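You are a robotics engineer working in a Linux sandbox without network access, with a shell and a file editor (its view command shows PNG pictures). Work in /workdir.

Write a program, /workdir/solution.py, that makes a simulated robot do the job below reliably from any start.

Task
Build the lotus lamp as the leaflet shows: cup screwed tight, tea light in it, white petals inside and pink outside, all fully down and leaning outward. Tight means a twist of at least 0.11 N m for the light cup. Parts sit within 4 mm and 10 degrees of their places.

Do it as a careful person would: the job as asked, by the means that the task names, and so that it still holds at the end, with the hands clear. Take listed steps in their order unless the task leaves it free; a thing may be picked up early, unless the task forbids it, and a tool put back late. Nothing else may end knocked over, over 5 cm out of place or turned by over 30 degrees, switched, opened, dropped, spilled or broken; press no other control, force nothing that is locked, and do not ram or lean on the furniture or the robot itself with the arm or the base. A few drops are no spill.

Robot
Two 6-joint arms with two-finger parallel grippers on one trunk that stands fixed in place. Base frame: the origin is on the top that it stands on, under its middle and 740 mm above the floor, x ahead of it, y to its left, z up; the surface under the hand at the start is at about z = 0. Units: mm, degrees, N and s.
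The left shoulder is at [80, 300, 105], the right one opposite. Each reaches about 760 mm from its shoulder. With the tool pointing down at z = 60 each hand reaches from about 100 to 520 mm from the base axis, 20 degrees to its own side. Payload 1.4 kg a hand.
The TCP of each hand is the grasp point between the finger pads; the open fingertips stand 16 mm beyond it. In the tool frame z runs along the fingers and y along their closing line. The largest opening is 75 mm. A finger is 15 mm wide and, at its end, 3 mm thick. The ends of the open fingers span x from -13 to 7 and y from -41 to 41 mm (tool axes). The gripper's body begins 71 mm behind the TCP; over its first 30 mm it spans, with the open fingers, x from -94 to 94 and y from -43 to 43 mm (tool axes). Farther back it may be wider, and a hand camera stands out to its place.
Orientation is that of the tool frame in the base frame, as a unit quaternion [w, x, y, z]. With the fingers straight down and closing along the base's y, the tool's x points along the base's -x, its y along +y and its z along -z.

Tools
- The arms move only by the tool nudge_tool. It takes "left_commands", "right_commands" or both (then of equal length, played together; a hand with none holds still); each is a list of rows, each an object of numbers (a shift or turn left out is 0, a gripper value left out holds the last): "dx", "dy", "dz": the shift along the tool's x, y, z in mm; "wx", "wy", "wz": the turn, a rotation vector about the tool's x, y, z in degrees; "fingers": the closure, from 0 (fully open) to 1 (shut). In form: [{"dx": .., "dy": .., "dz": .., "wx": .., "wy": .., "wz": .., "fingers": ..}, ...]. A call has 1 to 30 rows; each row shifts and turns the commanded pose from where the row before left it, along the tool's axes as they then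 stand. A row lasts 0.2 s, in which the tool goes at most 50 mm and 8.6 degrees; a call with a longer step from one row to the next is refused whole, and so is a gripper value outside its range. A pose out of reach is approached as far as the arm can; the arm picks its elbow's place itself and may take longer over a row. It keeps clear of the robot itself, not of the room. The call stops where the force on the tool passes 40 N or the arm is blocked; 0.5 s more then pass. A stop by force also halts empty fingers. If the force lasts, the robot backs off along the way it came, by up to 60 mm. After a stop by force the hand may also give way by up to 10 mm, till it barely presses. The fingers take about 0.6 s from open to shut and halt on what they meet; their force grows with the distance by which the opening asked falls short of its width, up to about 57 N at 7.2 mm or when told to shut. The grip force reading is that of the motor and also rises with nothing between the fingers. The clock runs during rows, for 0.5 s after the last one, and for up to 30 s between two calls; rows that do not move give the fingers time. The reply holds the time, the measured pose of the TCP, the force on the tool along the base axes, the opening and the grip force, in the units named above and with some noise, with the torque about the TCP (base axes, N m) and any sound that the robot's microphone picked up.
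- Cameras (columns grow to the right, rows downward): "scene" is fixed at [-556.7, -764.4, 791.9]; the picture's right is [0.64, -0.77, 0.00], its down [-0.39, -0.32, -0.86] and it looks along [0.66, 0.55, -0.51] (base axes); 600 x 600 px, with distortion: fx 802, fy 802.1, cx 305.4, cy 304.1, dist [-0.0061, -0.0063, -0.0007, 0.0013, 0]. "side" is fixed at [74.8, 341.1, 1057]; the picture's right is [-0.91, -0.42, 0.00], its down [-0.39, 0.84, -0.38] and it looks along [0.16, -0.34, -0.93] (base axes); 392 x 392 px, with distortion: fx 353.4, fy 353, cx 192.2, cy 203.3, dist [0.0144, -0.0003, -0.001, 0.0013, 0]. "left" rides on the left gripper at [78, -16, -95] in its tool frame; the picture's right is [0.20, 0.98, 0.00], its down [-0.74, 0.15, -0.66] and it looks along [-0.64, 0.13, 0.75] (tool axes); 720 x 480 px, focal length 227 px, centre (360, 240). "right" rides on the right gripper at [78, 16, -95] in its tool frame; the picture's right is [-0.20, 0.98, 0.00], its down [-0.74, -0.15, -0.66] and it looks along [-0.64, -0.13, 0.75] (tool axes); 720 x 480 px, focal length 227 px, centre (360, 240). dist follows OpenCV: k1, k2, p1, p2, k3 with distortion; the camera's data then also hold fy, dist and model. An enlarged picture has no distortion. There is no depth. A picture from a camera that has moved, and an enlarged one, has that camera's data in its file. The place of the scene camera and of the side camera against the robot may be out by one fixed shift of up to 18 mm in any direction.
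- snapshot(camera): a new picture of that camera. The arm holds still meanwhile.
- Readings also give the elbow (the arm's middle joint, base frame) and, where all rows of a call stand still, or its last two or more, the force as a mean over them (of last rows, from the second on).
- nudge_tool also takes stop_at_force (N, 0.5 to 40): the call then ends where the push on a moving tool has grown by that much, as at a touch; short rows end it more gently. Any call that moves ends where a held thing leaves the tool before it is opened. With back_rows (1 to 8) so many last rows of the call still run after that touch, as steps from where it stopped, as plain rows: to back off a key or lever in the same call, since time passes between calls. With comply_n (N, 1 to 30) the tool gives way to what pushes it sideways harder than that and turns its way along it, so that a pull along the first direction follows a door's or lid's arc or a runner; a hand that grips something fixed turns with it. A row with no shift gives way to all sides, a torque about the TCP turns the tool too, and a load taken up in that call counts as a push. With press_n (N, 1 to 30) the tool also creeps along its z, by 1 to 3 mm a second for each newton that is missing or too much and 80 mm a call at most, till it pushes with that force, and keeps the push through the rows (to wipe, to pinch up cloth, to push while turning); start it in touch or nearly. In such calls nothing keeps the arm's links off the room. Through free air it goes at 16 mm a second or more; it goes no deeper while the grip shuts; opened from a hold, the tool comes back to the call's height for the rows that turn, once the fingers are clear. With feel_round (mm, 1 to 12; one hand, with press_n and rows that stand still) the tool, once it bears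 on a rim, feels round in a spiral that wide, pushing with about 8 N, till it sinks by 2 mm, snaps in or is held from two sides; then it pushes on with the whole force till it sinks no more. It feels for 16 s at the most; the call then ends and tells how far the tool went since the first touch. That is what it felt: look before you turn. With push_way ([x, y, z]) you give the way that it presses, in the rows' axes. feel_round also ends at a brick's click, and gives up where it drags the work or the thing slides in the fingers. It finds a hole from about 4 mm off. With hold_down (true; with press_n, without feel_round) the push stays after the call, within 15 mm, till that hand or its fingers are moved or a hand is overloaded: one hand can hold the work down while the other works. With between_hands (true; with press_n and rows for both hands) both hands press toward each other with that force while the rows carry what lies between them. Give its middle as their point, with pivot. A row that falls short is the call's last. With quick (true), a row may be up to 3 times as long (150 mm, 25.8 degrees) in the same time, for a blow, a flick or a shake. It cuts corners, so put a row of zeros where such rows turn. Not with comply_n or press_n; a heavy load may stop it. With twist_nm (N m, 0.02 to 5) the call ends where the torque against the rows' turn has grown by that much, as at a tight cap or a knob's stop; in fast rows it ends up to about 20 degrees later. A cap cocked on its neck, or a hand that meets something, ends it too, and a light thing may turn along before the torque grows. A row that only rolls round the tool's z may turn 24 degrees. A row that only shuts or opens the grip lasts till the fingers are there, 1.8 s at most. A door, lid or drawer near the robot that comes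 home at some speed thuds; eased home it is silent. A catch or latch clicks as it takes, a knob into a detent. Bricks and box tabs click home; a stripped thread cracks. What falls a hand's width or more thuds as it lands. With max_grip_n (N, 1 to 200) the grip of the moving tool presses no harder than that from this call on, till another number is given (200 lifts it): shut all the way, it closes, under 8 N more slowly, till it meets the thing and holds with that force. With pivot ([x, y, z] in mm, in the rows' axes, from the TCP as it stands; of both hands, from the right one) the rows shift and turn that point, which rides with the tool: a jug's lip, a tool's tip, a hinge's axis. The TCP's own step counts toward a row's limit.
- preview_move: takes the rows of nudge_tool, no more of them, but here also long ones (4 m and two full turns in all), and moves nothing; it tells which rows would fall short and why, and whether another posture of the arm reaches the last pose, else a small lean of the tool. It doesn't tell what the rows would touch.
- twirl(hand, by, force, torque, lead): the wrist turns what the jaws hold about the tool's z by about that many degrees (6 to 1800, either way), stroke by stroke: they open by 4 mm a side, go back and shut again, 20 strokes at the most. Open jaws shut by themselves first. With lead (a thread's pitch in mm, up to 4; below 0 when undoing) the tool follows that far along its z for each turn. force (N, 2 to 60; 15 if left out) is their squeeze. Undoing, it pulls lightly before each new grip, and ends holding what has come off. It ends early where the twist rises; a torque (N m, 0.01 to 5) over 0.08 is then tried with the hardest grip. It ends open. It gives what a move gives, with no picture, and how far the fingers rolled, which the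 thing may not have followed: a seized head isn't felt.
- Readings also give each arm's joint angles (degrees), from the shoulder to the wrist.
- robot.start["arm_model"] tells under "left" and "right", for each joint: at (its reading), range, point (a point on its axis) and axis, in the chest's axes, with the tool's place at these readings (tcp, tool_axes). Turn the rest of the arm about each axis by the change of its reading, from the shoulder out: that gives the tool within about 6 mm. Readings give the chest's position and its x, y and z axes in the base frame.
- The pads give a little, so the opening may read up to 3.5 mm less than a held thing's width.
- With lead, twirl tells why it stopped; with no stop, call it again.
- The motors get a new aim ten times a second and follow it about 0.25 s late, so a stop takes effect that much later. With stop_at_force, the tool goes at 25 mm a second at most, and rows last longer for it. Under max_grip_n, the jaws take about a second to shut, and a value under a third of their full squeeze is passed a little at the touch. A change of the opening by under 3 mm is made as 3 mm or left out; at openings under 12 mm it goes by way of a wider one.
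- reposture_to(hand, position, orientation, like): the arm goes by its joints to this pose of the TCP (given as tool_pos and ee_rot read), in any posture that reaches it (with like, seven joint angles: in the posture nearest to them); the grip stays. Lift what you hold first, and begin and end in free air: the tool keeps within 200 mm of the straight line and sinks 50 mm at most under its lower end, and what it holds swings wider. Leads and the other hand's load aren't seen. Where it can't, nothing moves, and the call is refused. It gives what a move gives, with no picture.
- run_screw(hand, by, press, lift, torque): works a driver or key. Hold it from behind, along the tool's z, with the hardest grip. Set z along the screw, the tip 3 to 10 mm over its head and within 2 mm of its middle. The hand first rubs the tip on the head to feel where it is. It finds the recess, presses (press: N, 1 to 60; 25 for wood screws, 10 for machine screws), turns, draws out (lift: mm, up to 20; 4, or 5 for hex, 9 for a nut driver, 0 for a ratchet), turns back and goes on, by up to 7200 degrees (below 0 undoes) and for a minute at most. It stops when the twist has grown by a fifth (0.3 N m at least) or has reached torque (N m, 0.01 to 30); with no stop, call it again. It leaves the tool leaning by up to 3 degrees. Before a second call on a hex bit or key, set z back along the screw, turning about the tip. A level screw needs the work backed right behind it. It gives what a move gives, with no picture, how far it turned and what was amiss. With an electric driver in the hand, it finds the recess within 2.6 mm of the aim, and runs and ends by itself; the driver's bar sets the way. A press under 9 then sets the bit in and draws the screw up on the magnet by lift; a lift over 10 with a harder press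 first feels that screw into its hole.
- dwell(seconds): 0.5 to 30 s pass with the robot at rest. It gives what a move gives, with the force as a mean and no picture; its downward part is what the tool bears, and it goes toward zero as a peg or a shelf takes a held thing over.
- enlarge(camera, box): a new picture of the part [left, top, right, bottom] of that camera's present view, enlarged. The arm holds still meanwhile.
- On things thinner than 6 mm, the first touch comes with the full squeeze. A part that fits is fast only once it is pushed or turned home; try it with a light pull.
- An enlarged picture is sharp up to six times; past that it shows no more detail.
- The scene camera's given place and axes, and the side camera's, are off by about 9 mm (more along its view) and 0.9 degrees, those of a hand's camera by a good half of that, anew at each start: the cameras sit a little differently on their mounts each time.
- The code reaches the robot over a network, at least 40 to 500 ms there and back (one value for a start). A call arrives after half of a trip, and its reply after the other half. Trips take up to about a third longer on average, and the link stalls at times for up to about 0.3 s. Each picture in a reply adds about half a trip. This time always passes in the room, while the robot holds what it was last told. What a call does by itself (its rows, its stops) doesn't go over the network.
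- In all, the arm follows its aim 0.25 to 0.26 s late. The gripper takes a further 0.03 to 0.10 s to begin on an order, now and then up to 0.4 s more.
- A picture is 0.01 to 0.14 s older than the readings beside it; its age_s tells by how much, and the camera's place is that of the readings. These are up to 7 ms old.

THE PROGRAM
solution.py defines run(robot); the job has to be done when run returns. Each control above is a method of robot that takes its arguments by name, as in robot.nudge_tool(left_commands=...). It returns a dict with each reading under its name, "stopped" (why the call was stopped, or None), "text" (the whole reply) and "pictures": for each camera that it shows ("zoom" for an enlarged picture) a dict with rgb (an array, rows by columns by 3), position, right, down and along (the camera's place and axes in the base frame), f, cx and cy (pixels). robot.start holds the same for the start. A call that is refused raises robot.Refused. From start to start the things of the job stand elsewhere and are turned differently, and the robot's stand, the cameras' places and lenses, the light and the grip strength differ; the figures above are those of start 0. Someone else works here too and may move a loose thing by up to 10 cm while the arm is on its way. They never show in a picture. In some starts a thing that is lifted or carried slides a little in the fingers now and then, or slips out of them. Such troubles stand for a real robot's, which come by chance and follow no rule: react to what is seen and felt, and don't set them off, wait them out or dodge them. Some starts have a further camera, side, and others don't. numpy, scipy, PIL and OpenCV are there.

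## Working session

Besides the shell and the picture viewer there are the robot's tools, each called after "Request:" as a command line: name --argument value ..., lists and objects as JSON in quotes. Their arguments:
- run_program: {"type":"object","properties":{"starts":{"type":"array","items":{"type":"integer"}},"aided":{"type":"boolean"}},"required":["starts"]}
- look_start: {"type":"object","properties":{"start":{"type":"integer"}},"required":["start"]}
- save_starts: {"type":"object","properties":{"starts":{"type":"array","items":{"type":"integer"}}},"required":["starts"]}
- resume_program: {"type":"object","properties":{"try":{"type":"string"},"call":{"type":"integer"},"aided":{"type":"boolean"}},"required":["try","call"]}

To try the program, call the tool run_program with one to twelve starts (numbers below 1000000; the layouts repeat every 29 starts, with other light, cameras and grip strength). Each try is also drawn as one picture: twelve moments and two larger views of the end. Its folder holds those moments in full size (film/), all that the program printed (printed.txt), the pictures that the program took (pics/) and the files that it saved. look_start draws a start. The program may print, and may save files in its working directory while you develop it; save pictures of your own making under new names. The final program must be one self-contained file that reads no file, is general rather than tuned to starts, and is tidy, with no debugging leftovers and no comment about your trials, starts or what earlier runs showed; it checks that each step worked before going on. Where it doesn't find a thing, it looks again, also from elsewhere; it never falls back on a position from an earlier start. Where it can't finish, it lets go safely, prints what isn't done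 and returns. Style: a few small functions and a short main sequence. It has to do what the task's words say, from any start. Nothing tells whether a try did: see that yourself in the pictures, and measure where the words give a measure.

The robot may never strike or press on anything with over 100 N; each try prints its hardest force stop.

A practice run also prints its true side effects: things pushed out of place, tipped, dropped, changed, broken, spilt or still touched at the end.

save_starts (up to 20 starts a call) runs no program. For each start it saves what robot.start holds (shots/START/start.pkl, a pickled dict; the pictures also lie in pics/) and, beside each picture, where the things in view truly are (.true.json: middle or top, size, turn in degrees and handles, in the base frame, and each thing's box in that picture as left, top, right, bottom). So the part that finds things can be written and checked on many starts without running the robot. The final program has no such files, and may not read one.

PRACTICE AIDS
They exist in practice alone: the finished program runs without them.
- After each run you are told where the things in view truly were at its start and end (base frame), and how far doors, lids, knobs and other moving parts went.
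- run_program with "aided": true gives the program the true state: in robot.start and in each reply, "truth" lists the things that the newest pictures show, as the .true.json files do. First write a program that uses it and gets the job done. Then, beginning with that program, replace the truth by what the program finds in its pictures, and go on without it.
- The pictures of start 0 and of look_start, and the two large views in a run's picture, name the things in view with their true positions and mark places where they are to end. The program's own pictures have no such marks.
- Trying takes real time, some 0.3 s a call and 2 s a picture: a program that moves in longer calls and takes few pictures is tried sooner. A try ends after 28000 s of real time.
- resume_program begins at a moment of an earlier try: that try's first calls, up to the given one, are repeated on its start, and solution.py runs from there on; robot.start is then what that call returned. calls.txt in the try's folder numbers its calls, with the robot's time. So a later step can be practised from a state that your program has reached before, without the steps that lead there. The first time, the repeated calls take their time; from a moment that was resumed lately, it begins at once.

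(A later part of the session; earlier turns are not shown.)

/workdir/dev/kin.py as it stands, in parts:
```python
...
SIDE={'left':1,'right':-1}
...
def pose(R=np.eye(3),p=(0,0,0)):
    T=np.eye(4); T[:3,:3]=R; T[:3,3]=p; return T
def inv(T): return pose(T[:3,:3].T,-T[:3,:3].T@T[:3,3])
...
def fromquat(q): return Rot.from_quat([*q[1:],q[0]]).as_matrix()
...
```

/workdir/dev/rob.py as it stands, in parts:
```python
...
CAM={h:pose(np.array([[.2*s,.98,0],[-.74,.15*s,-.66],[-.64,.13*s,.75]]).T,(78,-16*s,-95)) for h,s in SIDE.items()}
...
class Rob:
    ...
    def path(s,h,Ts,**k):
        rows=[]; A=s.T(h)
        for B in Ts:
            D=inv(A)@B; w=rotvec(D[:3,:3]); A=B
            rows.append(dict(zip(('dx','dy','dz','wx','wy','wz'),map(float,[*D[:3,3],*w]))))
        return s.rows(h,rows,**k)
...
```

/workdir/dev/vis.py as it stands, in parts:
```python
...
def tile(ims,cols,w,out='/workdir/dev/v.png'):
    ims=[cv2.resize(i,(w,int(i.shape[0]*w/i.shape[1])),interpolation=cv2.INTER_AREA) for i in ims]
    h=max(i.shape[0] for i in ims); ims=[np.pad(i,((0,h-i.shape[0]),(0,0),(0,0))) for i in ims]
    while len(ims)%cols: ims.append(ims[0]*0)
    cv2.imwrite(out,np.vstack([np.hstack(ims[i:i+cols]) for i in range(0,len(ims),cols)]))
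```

View /workdir/start0/pics/000_scene.png

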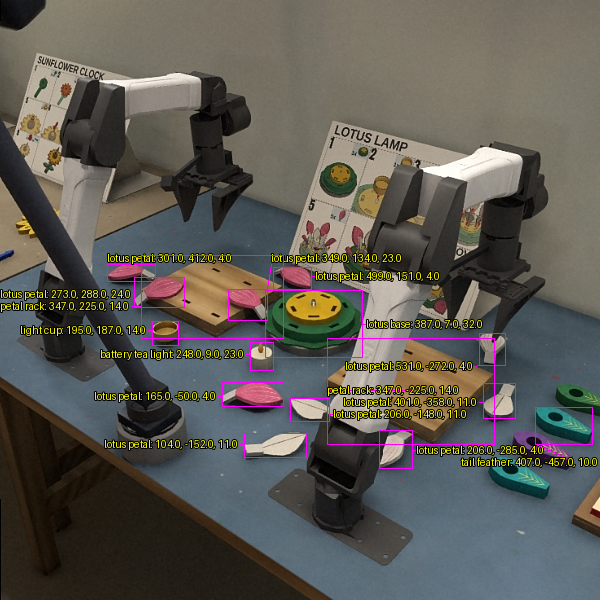

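```bash
cd /workdir; head -c 4000 dev/survey.txt; echo; cat dev/study.py dev/study2.py dev/plan.py; ls runs/007_start4/pics | head -80 | tr '\n' ' '
```

```text
== start 0 ['scene', 'right', 'left', 'side'] [-556.7 -764.4  791.9] 802.0 (600, 600, 3) L [398.1, 297.3, 131.9] R [399.4, -297.5, 131.0] [0.0, 0.1, 105.0]
    battery tea light [248.0, 9.0, 23.0] [38.0, 38.0, 45.0] -107.0 0 
    light cup [195.0, 187.0, 14.0] [46.0, 44.0, 28.0] -120.0 0 
    lotus base [387.0, 7.0, 32.0] [172.0, 172.0, 64.0] 94.0 0 
    lotus petal [531.0, -272.0, 4.0] [46.0, 29.0, 91.0] -66.0 76 
    lotus petal [104.0, -152.0, 11.0] [46.0, 29.0, 91.0] 57.0 101 
    lotus petal [401.0, -358.0, 11.0] [46.0, 29.0, 91.0] -80.0 101 
    lotus petal [206.0, -285.0, 4.0] [46.0, 29.0, 91.0] 92.0 76 
    lotus petal [206.0, -148.0, 11.0] [46.0, 29.0, 91.0] -162.0 101 
    lotus petal [273.0, 288.0, 24.0] [55.0, 57.0, 82.0] -112.0 50 
    lotus petal [301.0, 412.0, 4.0] [55.0, 57.0, 82.0] 36.0 57 
    lotus petal [165.0, -50.0, 4.0] [55.0, 57.0, 82.0] -142.0 57 
    lotus petal [499.0, 151.0, 4.0] [55.0, 57.0, 82.0] 177.0 57 
    lotus petal [349.0, 134.0, 23.0] [55.0, 57.0, 82.0] -2.0 48 
    petal rack [347.0, 225.0, 14.0] [200.0, 180.0, 27.0] -90.0 0 
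    petal rack [347.0, -225.0, 14.0] [200.0, 180.0, 27.0] -90.0 0 
    tail feather [407.0, -457.0, 10.0] [41.0, 87.0, 20.0] -2.0 0 
== start 1 ['scene', 'right', 'left', 'side'] [ 555.4 -407.9  837. ] 542.2 (600, 600, 3) L [397.8, 297.2, 131.8] R [397.9, -297.4, 131.0] [0.1, -0.0, 105.0]
    battery tea light [249.0, 147.0, 23.0] [38.0, 38.0, 45.0] -146.0 0 
    light cup [252.0, 250.0, 14.0] [46.0, 44.0, 28.0] -90.0 0 
    lotus base [408.0, 181.0, 32.0] [172.0, 172.0, 64.0] -87.0 0 
    lotus petal [485.0, -154.0, 4.0] [46.0, 29.0, 91.0] 169.0 76 
    lotus petal [150.0, 37.0, 11.0] [46.0, 29.0, 91.0] 71.0 101 
    lotus petal [195.0, -51.0, 11.0] [46.0, 29.0, 91.0] -92.0 101 
    lotus petal [497.0, -25.0, 11.0] [46.0, 29.0, 91.0] 157.0 101 
    lotus petal [156.0, -134.0, 11.0] [46.0, 29.0, 91.0] -94.0 101 
    lotus petal [149.0, 207.0, 4.0] [55.0, 57.0, 82.0] 42.0 57 
    lotus petal [332.0, 644.0, 4.0] [55.0, 57.0, 82.0] -17.0 57 
    lotus petal [139.0, 443.0, 4.0] [55.0, 57.0, 82.0] 124.0 57 
    lotus petal [502.0, 342.0, 4.0] [55.0, 57.0, 82.0] -128.0 57 
    lotus petal [164.0, 323.0, 4.0] [55.0, 57.0, 82.0] -31.0 57 
    tail feather [407.0, -257.0, 10.0] [41.0, 87.0, 20.0] -2.0 0 
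    tail feather [335.0, -257.0, 10.0] [41.0, 87.0, 20.0] 1.0 0 
    tail feather [482.0, -257.0, 10.0] [41.0, 87.0, 20.0] 2.0 0 
== start 2 ['scene', 'right', 'left', 'side'] [ -57.1 -338.2  882.9] 659.8 (600, 600, 3) L [399.0, 297.4, 129.6] R [398.3, -297.8, 131.1] [-0.1, 0.0, 105.1]
    battery tea light [276.0, 52.0, 23.0] [38.0, 38.0, 45.0] -148.0 0 
    light cup [280.0, 183.0, 14.0] [46.0, 44.0, 28.0] -96.0 0 
    lotus base [429.0, 104.0, 32.0] [172.0, 172.0, 64.0] -88.0 0 
    lotus petal [183.0, 92.0, 11.0] [46.0, 29.0, 91.0] -84.0 101 
    lotus petal [495.0, -92.0, 4.0] [46.0, 29.0, 91.0] -90.0 76 
    lotus petal [229.0, -107.0, 20.0] [46.0, 29.0, 91.0] -93.0 56 
    lotus petal [223.0, -213.0, 11.0] [46.0, 29.0, 91.0] 31.0 101 
    lotus petal [181.0, -52.0, 11.0] [46.0, 29.0, 91.0] 24.0 101 
    lotus petal [303.0, 463.0, 17.0] [55.0, 57.0, 82.0] -170.0 40 
    lotus petal [161.0, 311.0, 4.0] [55.0, 57.0, 82.0] 38.0 57 
    lotus petal [441.0, 268.0, 22.0] [55.0, 57.0, 82.0] 108.0 34 
    lotus petal [561.0, 413.0, 4.0] [55.0, 57.0, 82.0] -175.0 57 
    lotus petal [164.0, 179.0, 4.0] [55.0, 57.0, 82.0] 128.0 57 
    petal rack [347.0, 325.0, 14.0] [200.0, 180.0, 27.0] -90.0 0 
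    tail feather [407.0, -357.0, 10.0] [41.0, 87.0, 20.0] -2.0 0 
    tail feather [335.0, -357.0, 10.0] [41.0, 87.0, 20.0] 1.0 0 
== start 3 ['scene', 'right', 'left', 'side'] [-430.8  651.2 1539.5] 802.0 (600, 600, 3) L [398.6, 297.6, 131.8] R [399.0, -297.6, 131.0] [0.1, 0.0, 105.0]
    battery tea light [243.0, -35.0, 23.0] [38.0, 38.0, 45.0] 162.0 0 
    light cup [185.0, 49.0, 14.0] [46.0, 44.0, 28.0] -24.0 0 
    lotus base [394.0, -111.0, 32.0] [172.0, 172.0, 64.0] -86.0 0 
    l
import sys,time
src=''.join(open('/workdir/src/'+f).read() for f in('a_geometry.py','b_parts.py','c_arm.py')); exec(src)
from plan import things
SIDE={'L':1,'R':-1}
def ik(h,T):
    q,m=unchain(shift(-60,-300*SIDE[h],-105)@T); return q,np.minimum(m,np.minimum(q-LOW,HIGH-q).min(-1))
def balls(h,q,w):
    F=[shift(60,300*SIDE[h],105)@f for f in chain(q)]; G=gripper_balls(SIDE[h],w)
    P=[apply(F[6],G[:,:3])]; R=[G[:,3]]
    for k in (2,3): b=np.array(LINK_BALLS[k],float); P.append(apply(F[k],b[:,:3])); R.append(b[:,3])
    return np.concatenate(P,-2),np.concatenate(R)
def grasp(pt,beta,flip,depth):
    # tool pose in petal frame; beta: body tilt towards +y
    return shift(*pt)@turn('x',-beta)@turn('z',90*flip)@turn('y',180)@shift(-1,0,-depth)
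def cyl(P,c,r,top):
    a=norm(P[...,:2]-c)-r; b=P[...,2]-top
    return np.hypot(np.maximum(a,0),np.maximum(b,0))+np.minimum(np.maximum(a,b),0)
def box(P,T,half):
    d=np.abs(apply(inv(T),P.reshape(-1,3)))-half
    return (norm(np.maximum(d,0))+np.minimum(d.max(-1),0)).reshape(P.shape[:-1])
if __name__=='__main__':
  print(WHITE.width,WHITE.waist,PINK.width,PINK.waist,np.ptp(WHITE.corners,axis=0),np.ptp(PINK.corners,axis=0))
  betas=np.arange(-70,81,10.)
  for s in range(29):
    th=things(s); b=[t for t in th if t['name']=='lotus base'][0]; B=shift(*b['centre'][:2])@turn('z',b['yaw']-18); c=B[:2,3]
    lx=601 if s==10 else 646
    line=f"{s:2d} {b['centre'][:2]} "
    for kind in(WHITE,PINK):
        for k in range(5):
            others=[apply(B@kk.slots[j]@shift(z=-SLOT_DEPTH)@turn('x',-2),kk.skin) for kk in((WHITE,) if kind is WHITE else(WHITE,PINK)) for j in range(5) if not(kk is kind and j==k)]
            tree=cKDTree(np.vstack(others+[apply(B,circle(2,112))]))
            out=''
            for h in 'LR':
                okb=set()
                for flip in(1,-1):
                    ok=np.ones(len(betas),bool); G=grasp(kind.waist,betas,flip,6)
                    for dz,w,back in((30,kind.width,0),(0,kind.width+5,0),(0,kind.width+5,20)):
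                        q,m=ik(h,B@kind.slots[k]@shift(z=dz-SLOT_DEPTH)@G@shift(z=-back)); P,R=balls(h,q,w)
                        d=np.minimum.reduce([P[...,2]-27,tree.query(P)[0],cyl(P,c,49,53),cyl(P,c,74,41),cyl(P,c,23,95),box(P,shift(lx,c[1],133)@turn('y',26.4),[3,260,150])-5])-R
                        ok&=(m>3)&(d.min(-1)>1)
                    okb|=set(betas[ok])
                if okb: out+=f"{h}{min(okb):.0f}:{max(okb):.0f}"
            line+=f"{out or '--':>16}"
        line+=' |'
    print(line)
exec(open('/workdir/dev/study.py').read().split("if __name__")[0])
def fgrasp(kind,half,gam,flip):
    L=70 if kind is WHITE else 75.8
    fold=shift(z=24)@turn('x',-kind.lean)@turn('z',-16*half)
    c=np.array([half*kind.width*.27,0,L*.56])
    return fold@shift(*c)@turn('y',half*gam)@turn('z',90-90*flip)@turn('y',180)@shift(0,0,-8)
gam=np.arange(-20,121,10.)
for s in (0,1,3,5,8,10,12,13,18,20,22,28):
    th=things(s); b=[t for t in th if t['name']=='lotus base'][0]; B=shift(*b['centre'][:2])@turn('z',b['yaw']-18); c=B[:2,3]
    lx=601 if s==10 else 646
    line=f"{s:2d} {b['centre'][:2]} "
    for kind in(WHITE,PINK):
        for k in range(5):
            others=[apply(B@kk.slots[j]@shift(z=-SLOT_DEPTH)@turn('x',-2),kk.skin) for kk in((WHITE,) if kind is WHITE else(WHITE,PINK)) for j in range(5) if not(kk is kind and j==k)]
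            tree=cKDTree(np.vstack(others+[apply(B,circle(2,112))])); own=cKDTree(kind.skin)
            out=''
            for h in 'LR':
                okb=set()
                for flip,half in itertools.product((1,-1),(1,-1)):
                    ok=np.ones(len(gam),bool); G=fgrasp(kind,half,gam,flip)
                    gb=gripper_balls(1,6.5); ok&=(own.query(apply(G,gb[:,:3]))[0]-gb[:,3]).min(-1)>-.3
                    for dz,w,back in((30,6,0),(0,14,0),(0,14,20)):
                        q,m=ik(h,B@kind.slots[k]@shift(z=dz-SLOT_DEPTH)@G@shift(z=-back)); P,R=balls(h,q,w)
                        d=np.minimum.reduce([P[...,2]-27,tree.query(P)[0],cyl(P,c,49,53),cyl(P,c,74,41),cyl(P,c,23,95),box(P,shift(lx,c[1],133)@turn('y',26.4),[3,260,150])-5])-R
                        ok&=(m>5)&(d.min(-1)>3)
                    okb|=set(gam[ok]*half)
                if okb: out+=f"{h}{min(okb):.0f}:{max(okb):.0f}({len(okb)})"
            line+=f" {out or '--'}"
        line+=' |'
    print(line)
import json,pickle,glob,numpy as np,cv2
def things(s):
    th={}
    for f in glob.glob(f'shots/{s}/pics/*.true.json'):
        for t in json.load(open(f))['things']:
            th[(t['name'],tuple(t['centre']))]=t
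    return list(th.values())
if __name__=='__main__':
  ims=[]
  for s in range(30):
    im=np.full((220,380,3),255,np.uint8)
    P=lambda x,y:(int(200-y/4),int(190-x/4))
    if s<29:
      for t in things(s):
        x,y,z=t['centre']; a=np.radians(t['yaw']); R=np.array([[np.cos(a),-np.sin(a)],[np.sin(a),np.cos(a)]])
        if t['name']=='lotus petal':
            col=(255,0,128) if t['size'][0]>50 else (100,100,100)
            d=R@[0,45]
            cv2.line(im,P(x-d[0],y-d[1]),P(x+d[0],y+d[1]),col,3 if z<15 else 6)
        elif t['name'] in('lotus base','light cup','battery tea light'):
            cv2.circle(im,P(x,y),int(t['size'][0]/8),{'lotus base':(0,150,0),'light cup':(200,150,0),'battery tea light':(0,0,255)}[t['name']],2)
        else:
            w,h=t['size'][:2]
            pts=[P(*(np.array([x,y])+R@[i*w/2,j*h/2])) for i,j in((1,1),(1,-1),(-1,-1),(-1,1))]
            cv2.polylines(im,[np.array(pts)],True,(150,100,50) if 'rack' in t['name'] else (0,200,200),1)
      for sy in(300,-300): cv2.circle(im,P(60,sy),10,(0,0,0),-1)
      cv2.putText(im,str(s),(5,20),0,.7,(0,0,0),2)
    cv2.rectangle(im,(0,0),(379,219),(0,0,0))
    ims.append(im)
  cv2.imwrite('dev/plan.png',np.vstack([np.hstack(ims[i*5:i*5+5]) for i in range(6)])[...,::-1])
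000_left.json 000_left.png 000_right.json 000_right.png 000_scene.json 000_scene.png 000_side.json 000_side.png 004_zoom.json 004_zoom.png 006_zoom.json 006_zoom.png 008_zoom.json 008_zoom.png 010_zoom.json 010_zoom.png 013_zoom.json 013_zoom.png 017_zoom.json 017_zoom.png 020_zoom.json 020_zoom.png 022_zoom.json 022_zoom.png 025_zoom.json 025_zoom.png 027_zoom.json 027_zoom.png 029_zoom.json 029_zoom.png 032_zoom.json 032_zoom.png 036_zoom.json 036_zoom.png 038_zoom.json 038_zoom.png 041_zoom.json 041_zoom.png 043_zoom.json 043_zoom.png 046_zoom.json 046_zoom.png 048_zoom.json 048_zoom.png 052_zoom.json 052_zoom.png 056_zoom.json 056_zoom.png 058_zoom.json 058_zoom.png 061_zoom.json 061_zoom.png 063_zoom.json 063_zoom.png 065_zoom.json 065_zoom.png 068_zoom.json 068_zoom.png 070_zoom.json 070_zoom.png 074_zoom.json 074_zoom.png 076_zoom.json 076_zoom.png 080_zoom.json 080_zoom.png 082_zoom.json 082_zoom.png 084_zoom.json 084_zoom.png 086_zoom.json 086_zoom.png 088_zoom.json 088_zoom.png 091_zoom.json 091_zoom.png 097_zoom.json 097_zoom.png 100_zoom.json 100_zoom.png 
```

View /workdir/dev/plan.png

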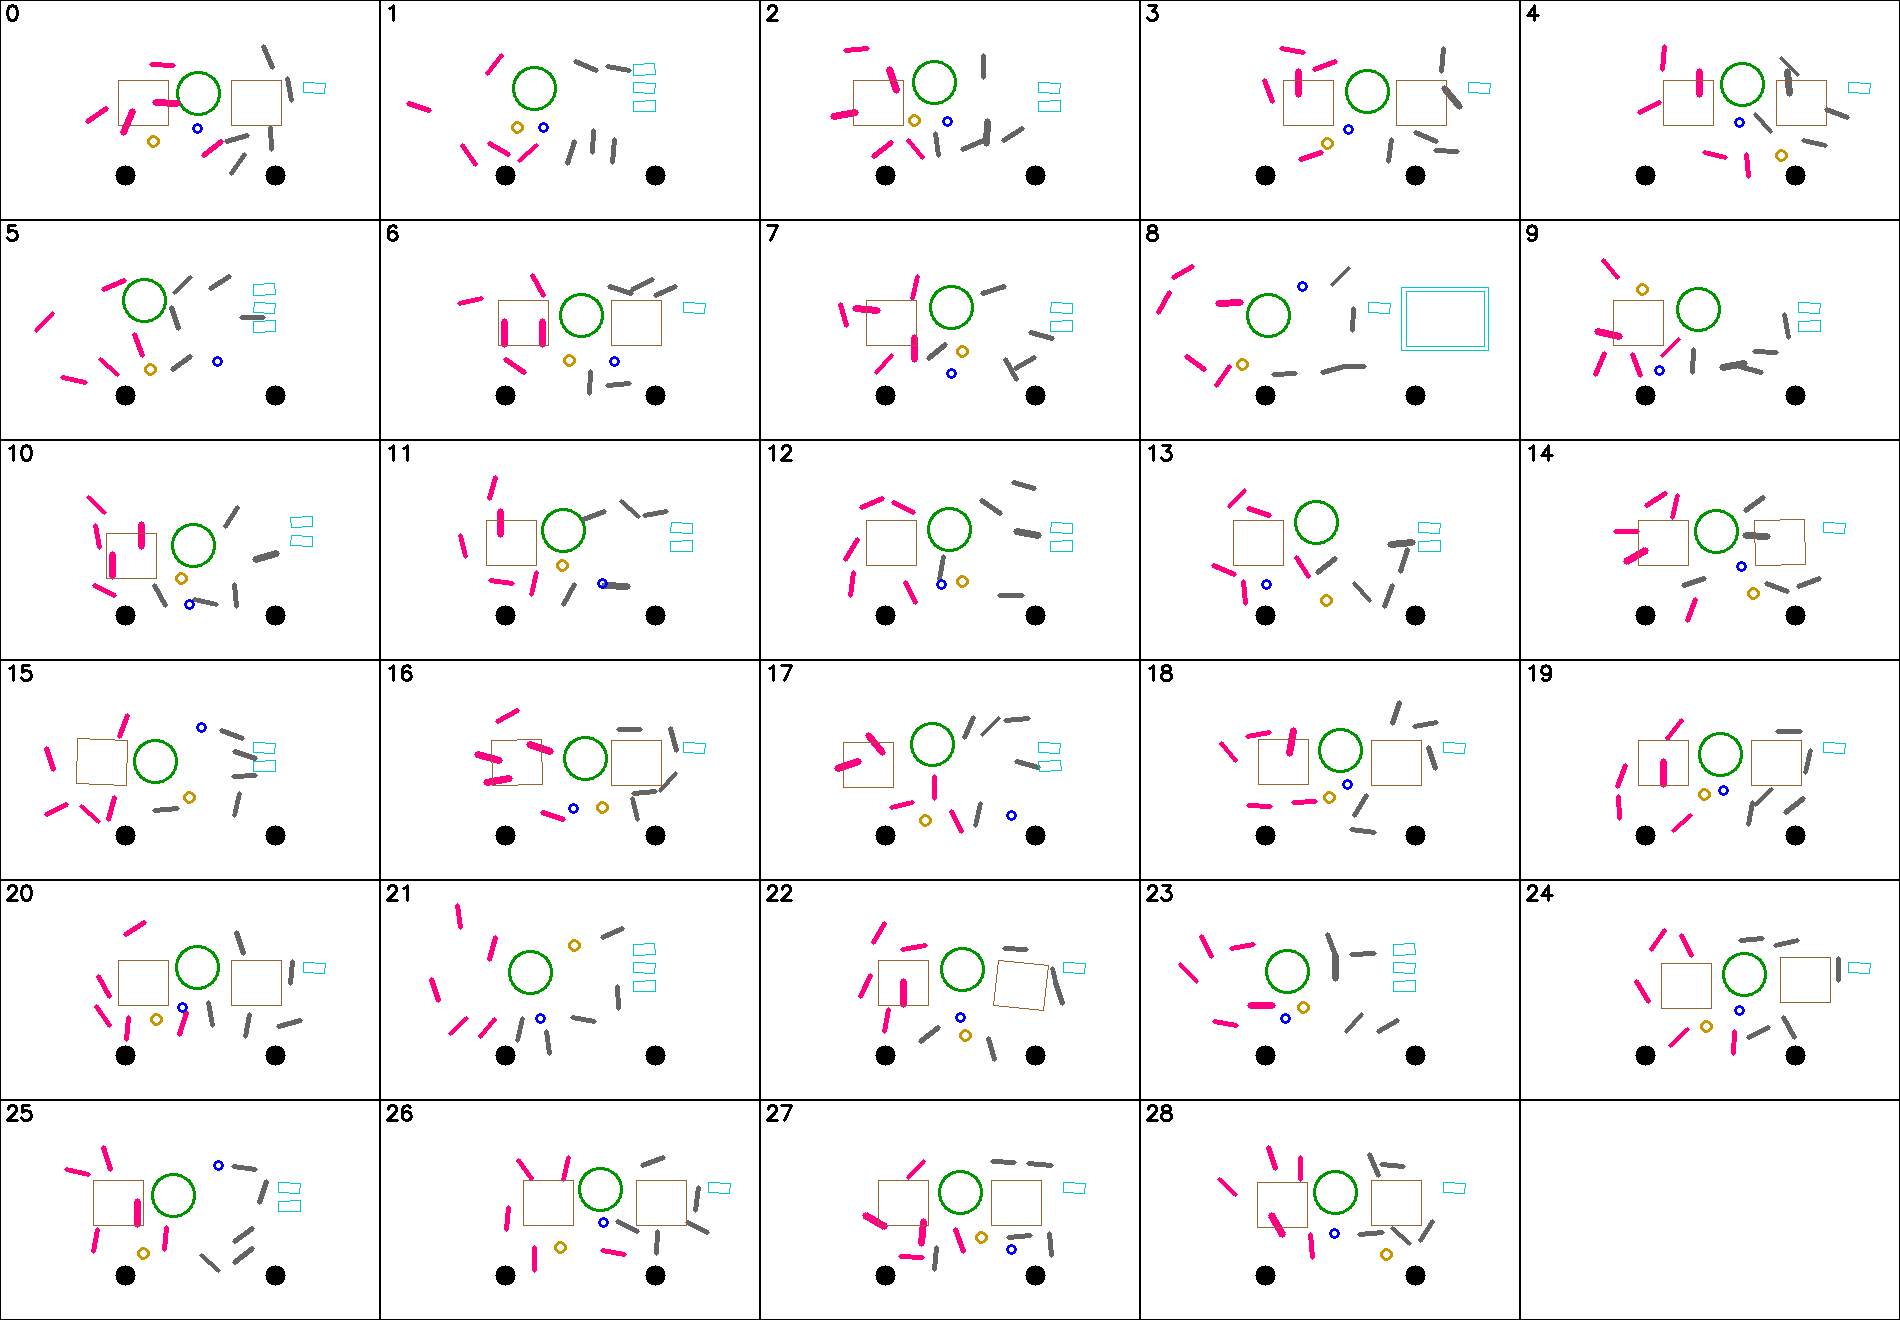

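```bash
cd /workdir; cat > dev/t1.py <<'E'
import pickle,sys
sys.path.insert(0,'dev')
from vis import *
L=pickle.load(open('runs/007_start4/log.pkl','rb'))
print([(i,l['tag']) for i,l in enumerate(L)])
p=L[0]['pic']; print({k:v for k,v in p.items() if k!='rgb'})
ims=[l['pic']['rgb'][...,::-1] for l in L if 'cup' in l['tag'] or 'tea' in l['tag']][:8]+[l['pic']['rgb'][...,::-1] for l in L if '46' in l['tag']][::3][:4]
tile(ims,4,480)
E
python3 dev/t1.py; cat dev/petfit.py | head -70
```

```text
[(0, 'base'), (1, 'base'), (2, 'base'), (3, 'base'), (4, 'base'), (5, 'base'), (6, 'lotus petal 55.0 3'), (7, 'lotus petal 55.0 3'), (8, 'lotus petal 55.0 3'), (9, 'lotus petal 55.0 3'), (10, 'lotus petal 55.0 3'), (11, 'lotus petal 55.0 3'), (12, 'base'), (13, 'base'), (14, 'base'), (15, 'base'), (16, 'base'), (17, 'base'), (18, 'lotus petal 46.0 101'), (19, 'lotus petal 46.0 101'), (20, 'lotus petal 46.0 101'), (21, 'lotus petal 46.0 101'), (22, 'lotus petal 46.0 101'), (23, 'lotus petal 46.0 101'), (24, 'battery tea light 38.0 0'), (25, 'battery tea light 38.0 0'), (26, 'battery tea light 38.0 0'), (27, 'battery tea light 38.0 0'), (28, 'fing0'), (29, 'fing0'), (30, 'fing0.5'), (31, 'fing0.5'), (32, 'fing1'), (33, 'fing1'), (34, 'other'), (35, 'other')]
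{'position': array([353.8,  35. , 215.9]), 'right': array([ 0.2539,  0.5317, -0.808 ]), 'down': array([0.8442, 0.2861, 0.4534]), 'along': array([ 0.4722, -0.7972, -0.3762]), 'f': 381.3, 'cx': 196.4, 'cy': 342.4, 'age_s': 0.036}
import pickle,sys
from vis import *
def parts(g):
    tw,tt,tl,y0,z0,lean,cup,th,ch=g[:9]; u=np.r_[0,g[9:15]]; w=np.r_[g[15:21],.3]
    tab=np.array([[a*(tw/2-c),b*(tt/2-c),z] for a in(1,-1) for b in(1,-1) for c,z in((ch,0),(0,ch*g[21]),(0,tl))])
    K=pose(rx(-lean),(0,y0,z0)); out=[tab]
    half=np.array([[x,y,z] for y in(-th/2,th/2) for x,z in [*zip(w,u),(0,u[-1]),(0,0)]])@rz(-cup).T
    return [tab,apply(K,half),apply(K,half*[-1,1,1])]
def sil(v,T,ps,gap=6):
    """returns index triples (part,i,j), fraction, uv, normal"""
    U=[v.px(apply(T,p)) for p in ps]; H=[cv2.convexHull(u.astype(np.float32),returnPoints=False)[:,0] for u in U]
    base=np.cumsum([0]+[len(p) for p in ps]); I=[];J=[];F=[];UV=[];N=[]
    pl=[]
    for u,h in zip(U,H):
        d=u[np.roll(h,-1)]-u[h]; l=np.linalg.norm(d,axis=1); n=np.stack([d[:,1],-d[:,0]],1)/l[:,None]; pl.append((n,(n*u[h]).sum(1),l))
    for k,(u,h) in enumerate(zip(U,H)):
        for a,b,n,l in zip(h,np.roll(h,-1),pl[k][0],pl[k][2]):
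            m=int(l/gap+.3)
            for f in (np.arange(m)+.5)/max(m,1):
                p=u[a]*(1-f)+u[b]*f
                if all((pl[o][0]@p-pl[o][1]).max()>2 for o in range(len(ps)) if o!=k): I.append(base[k]+a);J.append(base[k]+b);F.append(f);UV.append(p);N.append(n)
    return np.array(I),np.array(J),np.array(F)[:,None],np.array(UV),np.array(N)
def find(v,uv,n,r):
    t,pr=v.prof(uv,n,r); L=np.log(pr+8); ch=L-L.mean(2,keepdims=True); f=np.concatenate([ch,L.mean(2,keepdims=True)*.25],2)
    d=np.linalg.norm(f[:,2:]-f[:,:-2],axis=2); t=t[1:-1]
    i=np.clip(np.argmax(d*np.exp(-(t/r)**2),1),1,len(t)-2); k=np.arange(len(i))
    ok=(d[k,i]>.03)&(np.abs(t[i])<r-1.2)
    g=np.linalg.norm(pr[:,2:]-pr[:,:-2],axis=2); w=g**2*(np.abs(t[None]-t[i][:,None])<=2); off=(w*t).sum(1)/w.sum(1)
    return uv+off[:,None]*n,ok&(uv>4).all(1)&(uv<[716,476]).all(1)
def fit(obs,g,sig,rs=(25,18,12,8,5,4,3,3,3)):
    """obs: list of dict(v,T) object pose in camera; each free with prior"""
    g0=g.copy()
    for it,r in enumerate(rs):
        H=np.diag(1/sig**2); gr=(g-g0)/sig**2; keep=[]; meds=[]
        for d in obs:
            v=d['v']
            for rep in range(2):
                I,J,F,uv,n=sil(v,d['T'],parts(g)); e,ok=find(v,uv,n,r); d['e']=e[ok]
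                if 'zmin' in d: V=np.vstack(parts(g)); ok&=(V[I]*(1-F)+V[J]*F)[:,2]>d['zmin']
                def res(T,V): return ((v.px(apply(T,V[I]*(1-F)+V[J]*F))-e)*n).sum(1)[ok]/.3
                def full(T,V): D=inv(d['T0']@pose(p=(0,10,45)))@T@pose(p=(0,10,45)); return np.r_[D[:3,3]/d['sp'],rotvec(D[:3,:3])/d['sr']]
                V=np.vstack(parts(g)); sc=max(r/4,.4)/.3 if r>3 else 1.3
                for k in range(3):
                    r0=res(d['T'],V); w=1/np.sqrt(1+(r0/sc)**2)/max(1,sc/2); fr=lambda T,V:np.r_[res(T,V)*w,full(T,V)]
                    r1=fr(d['T'],V); A=np.array([fr(d['T']@step(e_*.01),V)-r1 for e_ in np.eye(6)]).T/.01
                    d['T']=d['T']@step(-np.linalg.lstsq(A,r1,rcond=None)[0])
            r1=fr(d['T'],V); B=np.array([fr(d['T'],np.vstack(parts(g+e_*.01)))-r1 for e_ in np.eye(len(g))]).T/.01
            Q=np.linalg.pinv(A)@B; B=B-A@Q; H+=B.T@B; gr+=B.T@r1; keep.append(Q); meds.append(np.median(abs(r0))*.3)
        if it>=1:
            dx=-np.linalg.solve(H,gr); g=g+dx
            for d,Q in zip(obs,keep): d['T']=d['T']@step(-Q@dx)
    print(np.round(meds,2)); print(dict(zip(NAMES,g.round(2).tolist()))); print(np.sqrt(np.diag(np.linalg.inv(H))).round(2))
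    V=np.vstack(parts(g)); print('size',np.ptp(V,axis=0).round(1),'centre',((V.max(0)+V.min(0))/2).round(1))
    return g
NAMES='tw tt tl y0 z0 lean cup th ch u1 u2 u3 u4 u5 u6 w0 w1 w2 w3 w4 w5 chk'.split()
PINK=np.array([18.4,6.2,25,0,24,42,12,7,.7,14,27,39,52,65,78,8.5,19.5,26,27.5,24,14.5,1.5])
WHITE=np.array([18.4,6.2,25,0,24,18,12,7,.7,13,26,35.5,47,59,71,8.5,15.5,21.5,22.7,20,12,1.5])
SIG=np.r_[1,1,2,1.5,2,5,5,2,.3,[3]*6,[2]*6,.3]
def truepose(t,g):
    V=np.vstack(parts(g)); c=(V.max(0)+V.min(0))/2
    sgn=1 if t['tilt']>85 else -1
    return pose(rz(t['yaw'])@rx(sgn*t['tilt']),t['centre'])@pose(p=-c)
if __name__=='__main__':
    ims=[]
    for g,tag,sz in((PINK,'lotus petal 55.0 3',55),(WHITE,'lotus petal 46.0 101',46)):
        obs=[]
        for s in(19,4,10):
            for l in pickle.load(open(f'runs/007_start{s}/log.pkl','rb')):
                if l['tag']!=tag: continue
                v=View(l['pic'])
```

View /workdir/dev/v.png

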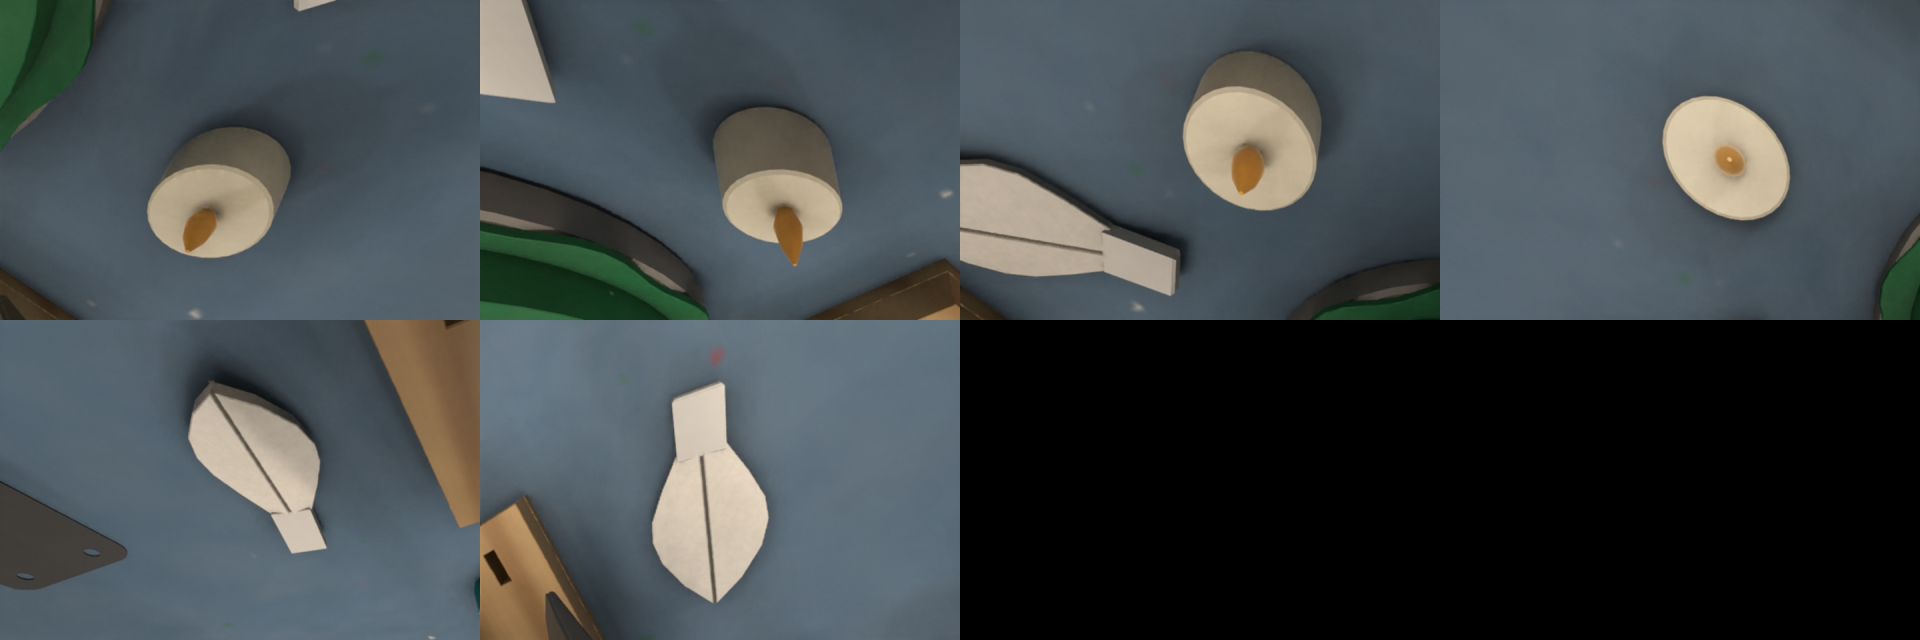

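```bash
cd /workdir; cat > dev/t1.py <<'E'
import pickle,sys
sys.path.insert(0,'dev')
from vis import *
ims=[]
for s in (10,19):
    L=pickle.load(open(f'runs/007_start{s}/log.pkl','rb'))
    ims+=[l['pic']['rgb'][...,::-1] for l in L if 'cup' in l['tag']][:4]
ims+=[l['pic']['rgb'][...,::-1] for l in L if l['tag'] in('base',)][:2]+[l['pic']['rgb'][...,::-1] for l in L if l['tag'] in('fing0','fing1')][::2]
tile(ims,4,480)
from rob import CAM
from kin import *
import numpy as np
for h in SIDE:
    X=[]
    for s in range(29):
        d=pickle.load(open(f'shots/{s}/start.pkl','rb')); p=d['pictures'][h]
        C=pose(np.array([p['right'],p['down'],p['along']]).T,p['position']); T=pose(fromquat(d[h+'_ee_rot']),d[h+'_tool_pos'])
        X.append(inv(T)@C)
    X=np.array(X); print(X.mean(0).round(4),X.std(0).round(4),p['f'])
E
python3 dev/t1.py
```

```text
[[ 2.02300e-01 -7.38600e-01 -6.43100e-01  7.77482e+01]
 [ 9.79300e-01  1.52400e-01  1.33100e-01 -1.62064e+01]
 [-3.00000e-04 -6.56700e-01  7.54100e-01 -9.56142e+01]
 [ 0.00000e+00  0.00000e+00  0.00000e+00  1.00000e+00]] [[1.500e-03 9.000e-04 8.000e-04 8.137e-01]
 [3.000e-04 1.300e-03 1.400e-03 8.221e-01]
 [1.200e-03 9.000e-04 8.000e-04 2.069e-01]
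 [0.000e+00 0.000e+00 0.000e+00 0.000e+00]] 227.2
[[-2.02400e-01 -7.38500e-01 -6.43100e-01  7.80610e+01]
 [ 9.79300e-01 -1.52200e-01 -1.33500e-01  1.62405e+01]
 [ 7.00000e-04 -6.56800e-01  7.54000e-01 -9.44615e+01]
 [ 0.00000e+00  0.00000e+00  0.00000e+00  1.00000e+00]] [[1.4000e-03 8.0000e-04 9.0000e-04 1.4165e+00]
 [3.0000e-04 1.2000e-03 1.4000e-03 1.3131e+00]
 [1.1000e-03 9.0000e-04 8.0000e-04 1.7310e-01]
 [0.0000e+00 0.0000e+00 0.0000e+00 0.0000e+00]] 227.2
```

View /workdir/dev/v.png

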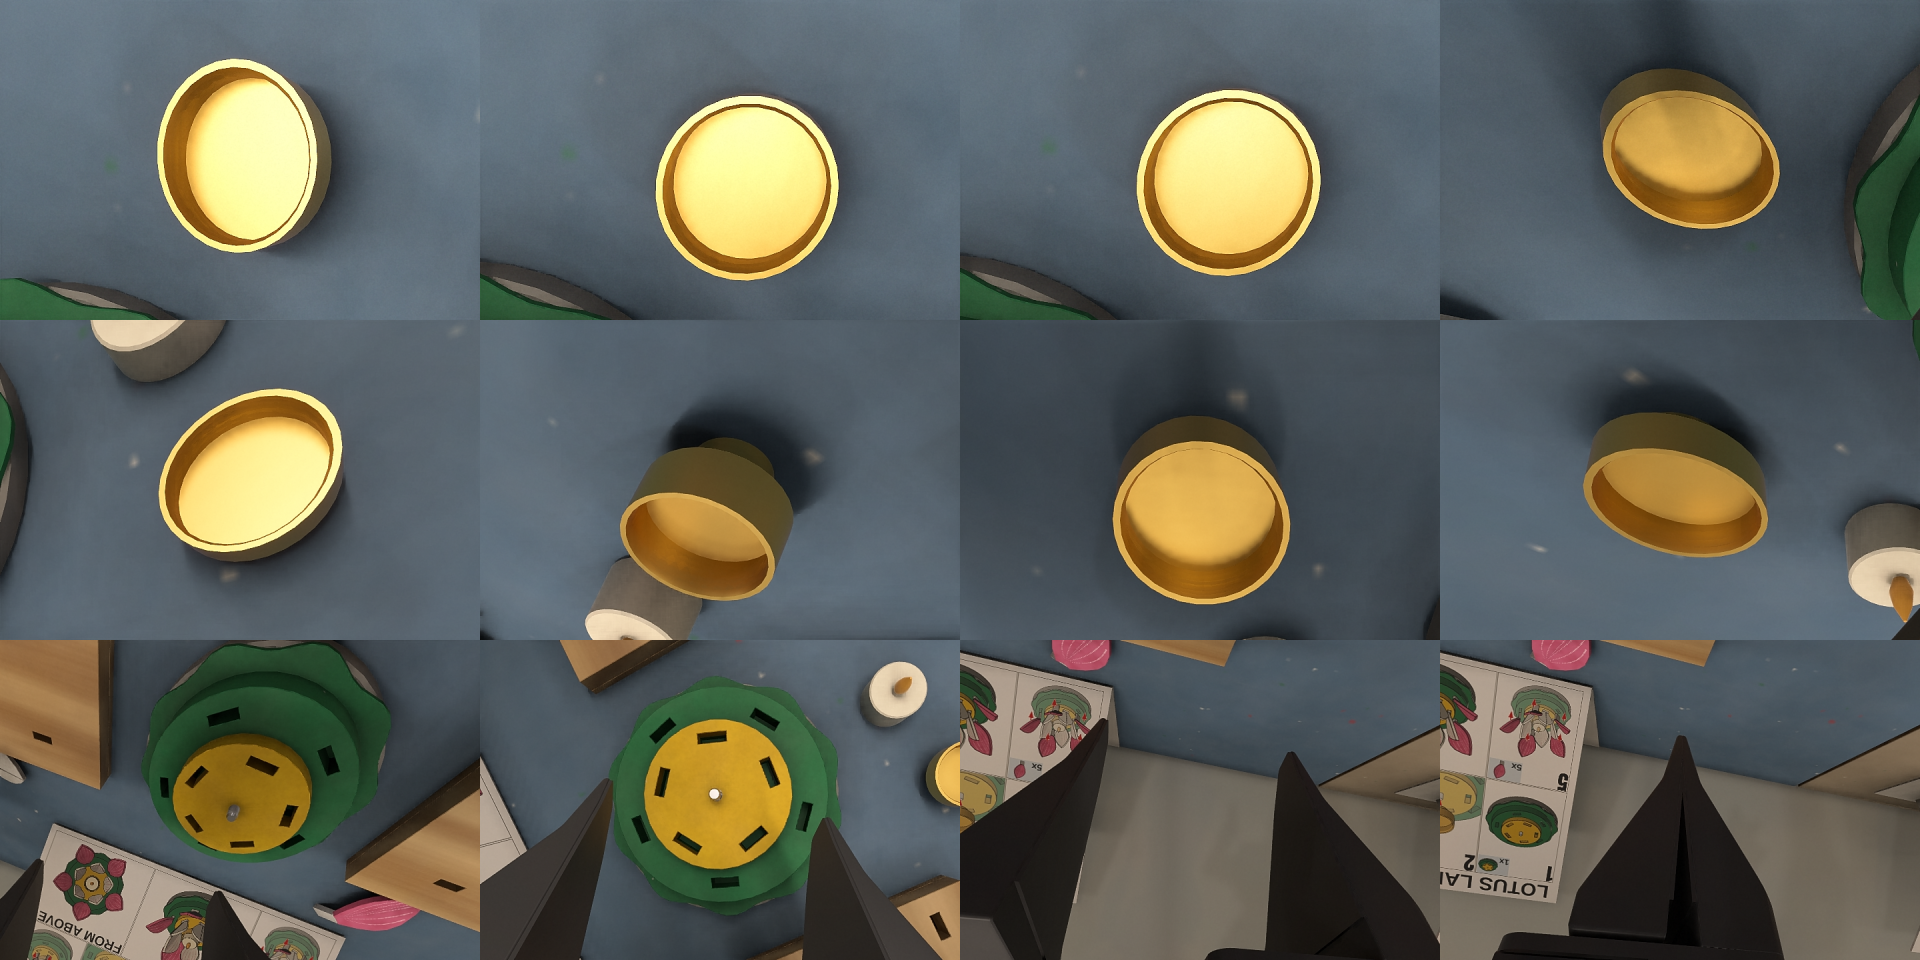

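```bash
cd /workdir; cat > dev/t1.py <<'E'
import pickle,sys
sys.path.insert(0,'dev')
from vis import *
from kin import *
for h in SIDE:
    X=[]
    for s in (4,10,19):
        for l in pickle.load(open(f'runs/007_start{s}/log.pkl','rb')):
            if l['cam']!=h: continue
            p=l['pic']; d=l['state']
            C=pose(np.array([p['right'],p['down'],p['along']]).T,p['position']); T=pose(fromquat(d[h+'_ee_rot']),d[h+'_tool_pos'])
            X.append(inv(T)@C)
    X=np.array(X); print(np.median(X,0).round(4),X.std(0).round(4)[:,3]); print(Rot.from_matrix(np.median(X,0)[:3,:3]).as_euler('ZXZ',degrees=True))
import cv2
def chroma(rgb):
    L=np.log(cv2.GaussianBlur(rgb,(0,0),.9).astype(np.float32)+4); return L[...,0]-L[...,1],L[...,2]-L[...,1],L[...,1]
for s in range(0,29):
    d=pickle.load(open(f'shots/{s}/start.pkl','rb')); o=[]
    for h in SIDE:
        a,b,g=chroma(d['pictures'][h]['rgb']); m=(b-a>.1)&(b-a<.5)&(a>-.35)&(a<.05)&(g>3.6)
        o+=[round(float(x),2) for x in (m.mean(),np.median(a[m]),np.median(b[m]),np.exp(np.median(g[m])),np.exp(np.percentile(g[m],90)))]
    print(s,o)
ims=[pickle.load(open(f'shots/{s}/start.pkl','rb'))['pictures']['right']['rgb'][...,::-1] for s in (1,5,8,13,15,21)]
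tile(ims,3,640)
E
python3 dev/t1.py
```

```text
[[ 2.03400e-01 -7.38000e-01 -6.43300e-01  7.74850e+01]
 [ 9.79100e-01  1.53400e-01  1.33600e-01 -1.68770e+01]
 [ 3.00000e-04 -6.56900e-01  7.54000e-01 -9.50161e+01]
 [ 0.00000e+00  0.00000e+00  0.00000e+00  1.00000e+00]] [0.5412 0.8539 0.4798 0.    ]
[-101.72277877   41.07146105  179.98119577]
[[-2.02100e-01 -7.38800e-01 -6.43000e-01  7.86199e+01]
 [ 9.79400e-01 -1.52600e-01 -1.32700e-01  1.70666e+01]
 [-1.00000e-04 -6.56500e-01  7.54300e-01 -9.44259e+01]
 [ 0.00000e+00  0.00000e+00  0.00000e+00  1.00000e+00]] [1.1882 0.8521 0.7591 0.    ]
[ -78.34436819   41.03535331 -179.99317396]
0 [0.26, -0.15, 0.06, 100.0, 121.0, 0.25, -0.09, 0.06, 114.0, 137.0]
1 [0.2, -0.15, 0.07, 103.0, 123.0, 0.24, -0.16, 0.08, 74.0, 83.0]
2 [0.22, -0.18, 0.09, 84.0, 98.0, 0.26, -0.15, 0.04, 91.0, 107.0]
3 [0.28, -0.15, 0.08, 95.0, 104.0, 0.2, -0.11, 0.07, 96.0, 118.0]
4 [0.28, -0.17, 0.11, 93.0, 105.0, 0.22, -0.14, 0.09, 90.0, 100.0]
5 [0.23, -0.15, 0.07, 92.0, 104.0, 0.24, -0.17, 0.08, 78.0, 86.0]
6 [0.31, -0.13, 0.08, 105.0, 123.0, 0.24, -0.13, 0.07, 88.0, 100.0]
7 [0.26, -0.17, 0.11, 115.0, 134.0, 0.25, -0.21, 0.12, 95.0, 113.0]
8 [0.47, -0.14, 0.08, 101.0, 111.0, 0.23, -0.16, 0.09, 79.0, 92.0]
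9 [0.24, -0.14, 0.09, 102.0, 115.0, 0.26, -0.17, 0.09, 80.0, 89.0]
10 [0.3, -0.14, 0.09, 96.0, 114.0, 0.28, -0.16, 0.1, 84.0, 97.0]
11 [0.22, -0.12, 0.05, 116.0, 128.0, 0.24, -0.12, 0.07, 96.0, 109.0]
12 [0.25, -0.15, 0.1, 98.0, 110.0, 0.25, -0.16, 0.09, 86.0, 100.0]
13 [0.25, -0.12, 0.06, 110.0, 128.0, 0.22, -0.11, 0.08, 95.0, 108.0]
14 [0.27, -0.2, 0.09, 96.0, 109.0, 0.23, -0.12, 0.05, 85.0, 102.0]
15 [0.21, -0.13, 0.06, 96.0, 115.0, 0.2, -0.11, 0.04, 79.0, 89.0]
16 [0.29, -0.11, 0.06, 96.0, 106.0, 0.23, -0.12, 0.06, 92.0, 102.0]
17 [0.25, -0.11, 0.05, 99.0, 115.0, 0.24, -0.12, 0.07, 92.0, 106.0]
18 [0.27, -0.16, 0.1, 92.0, 103.0, 0.23, -0.15, 0.07, 92.0, 107.0]
19 [0.29, -0.13, 0.09, 90.0, 109.0, 0.25, -0.21, 0.1, 98.0, 117.0]
20 [0.26, -0.11, 0.05, 98.0, 109.0, 0.26, -0.17, 0.1, 97.0, 114.0]
21 [0.21, -0.16, 0.1, 86.0, 101.0, 0.25, -0.13, 0.09, 74.0, 84.0]
22 [0.27, -0.11, 0.06, 96.0, 110.0, 0.22, -0.14, 0.12, 91.0, 105.0]
23 [0.2, -0.14, 0.08, 86.0, 98.0, 0.24, -0.15, 0.09, 86.0, 96.0]
24 [0.3, -0.27, 0.14, 94.0, 109.0, 0.21, -0.14, 0.08, 103.0, 121.0]
25 [0.24, -0.15, 0.08, 99.0, 112.0, 0.24, -0.12, 0.08, 82.0, 94.0]
26 [0.29, -0.15, 0.11, 87.0, 95.0, 0.0, -0.16, -0.01, 76.0, 104.0]
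27 [0.28, -0.11, 0.07, 92.0, 104.0, 0.25, -0.11, 0.06, 95.0, 108.0]
28 [0.28, -0.15, 0.08, 98.0, 113.0, 0.27, -0.13, 0.08, 133.0, 148.0]
```

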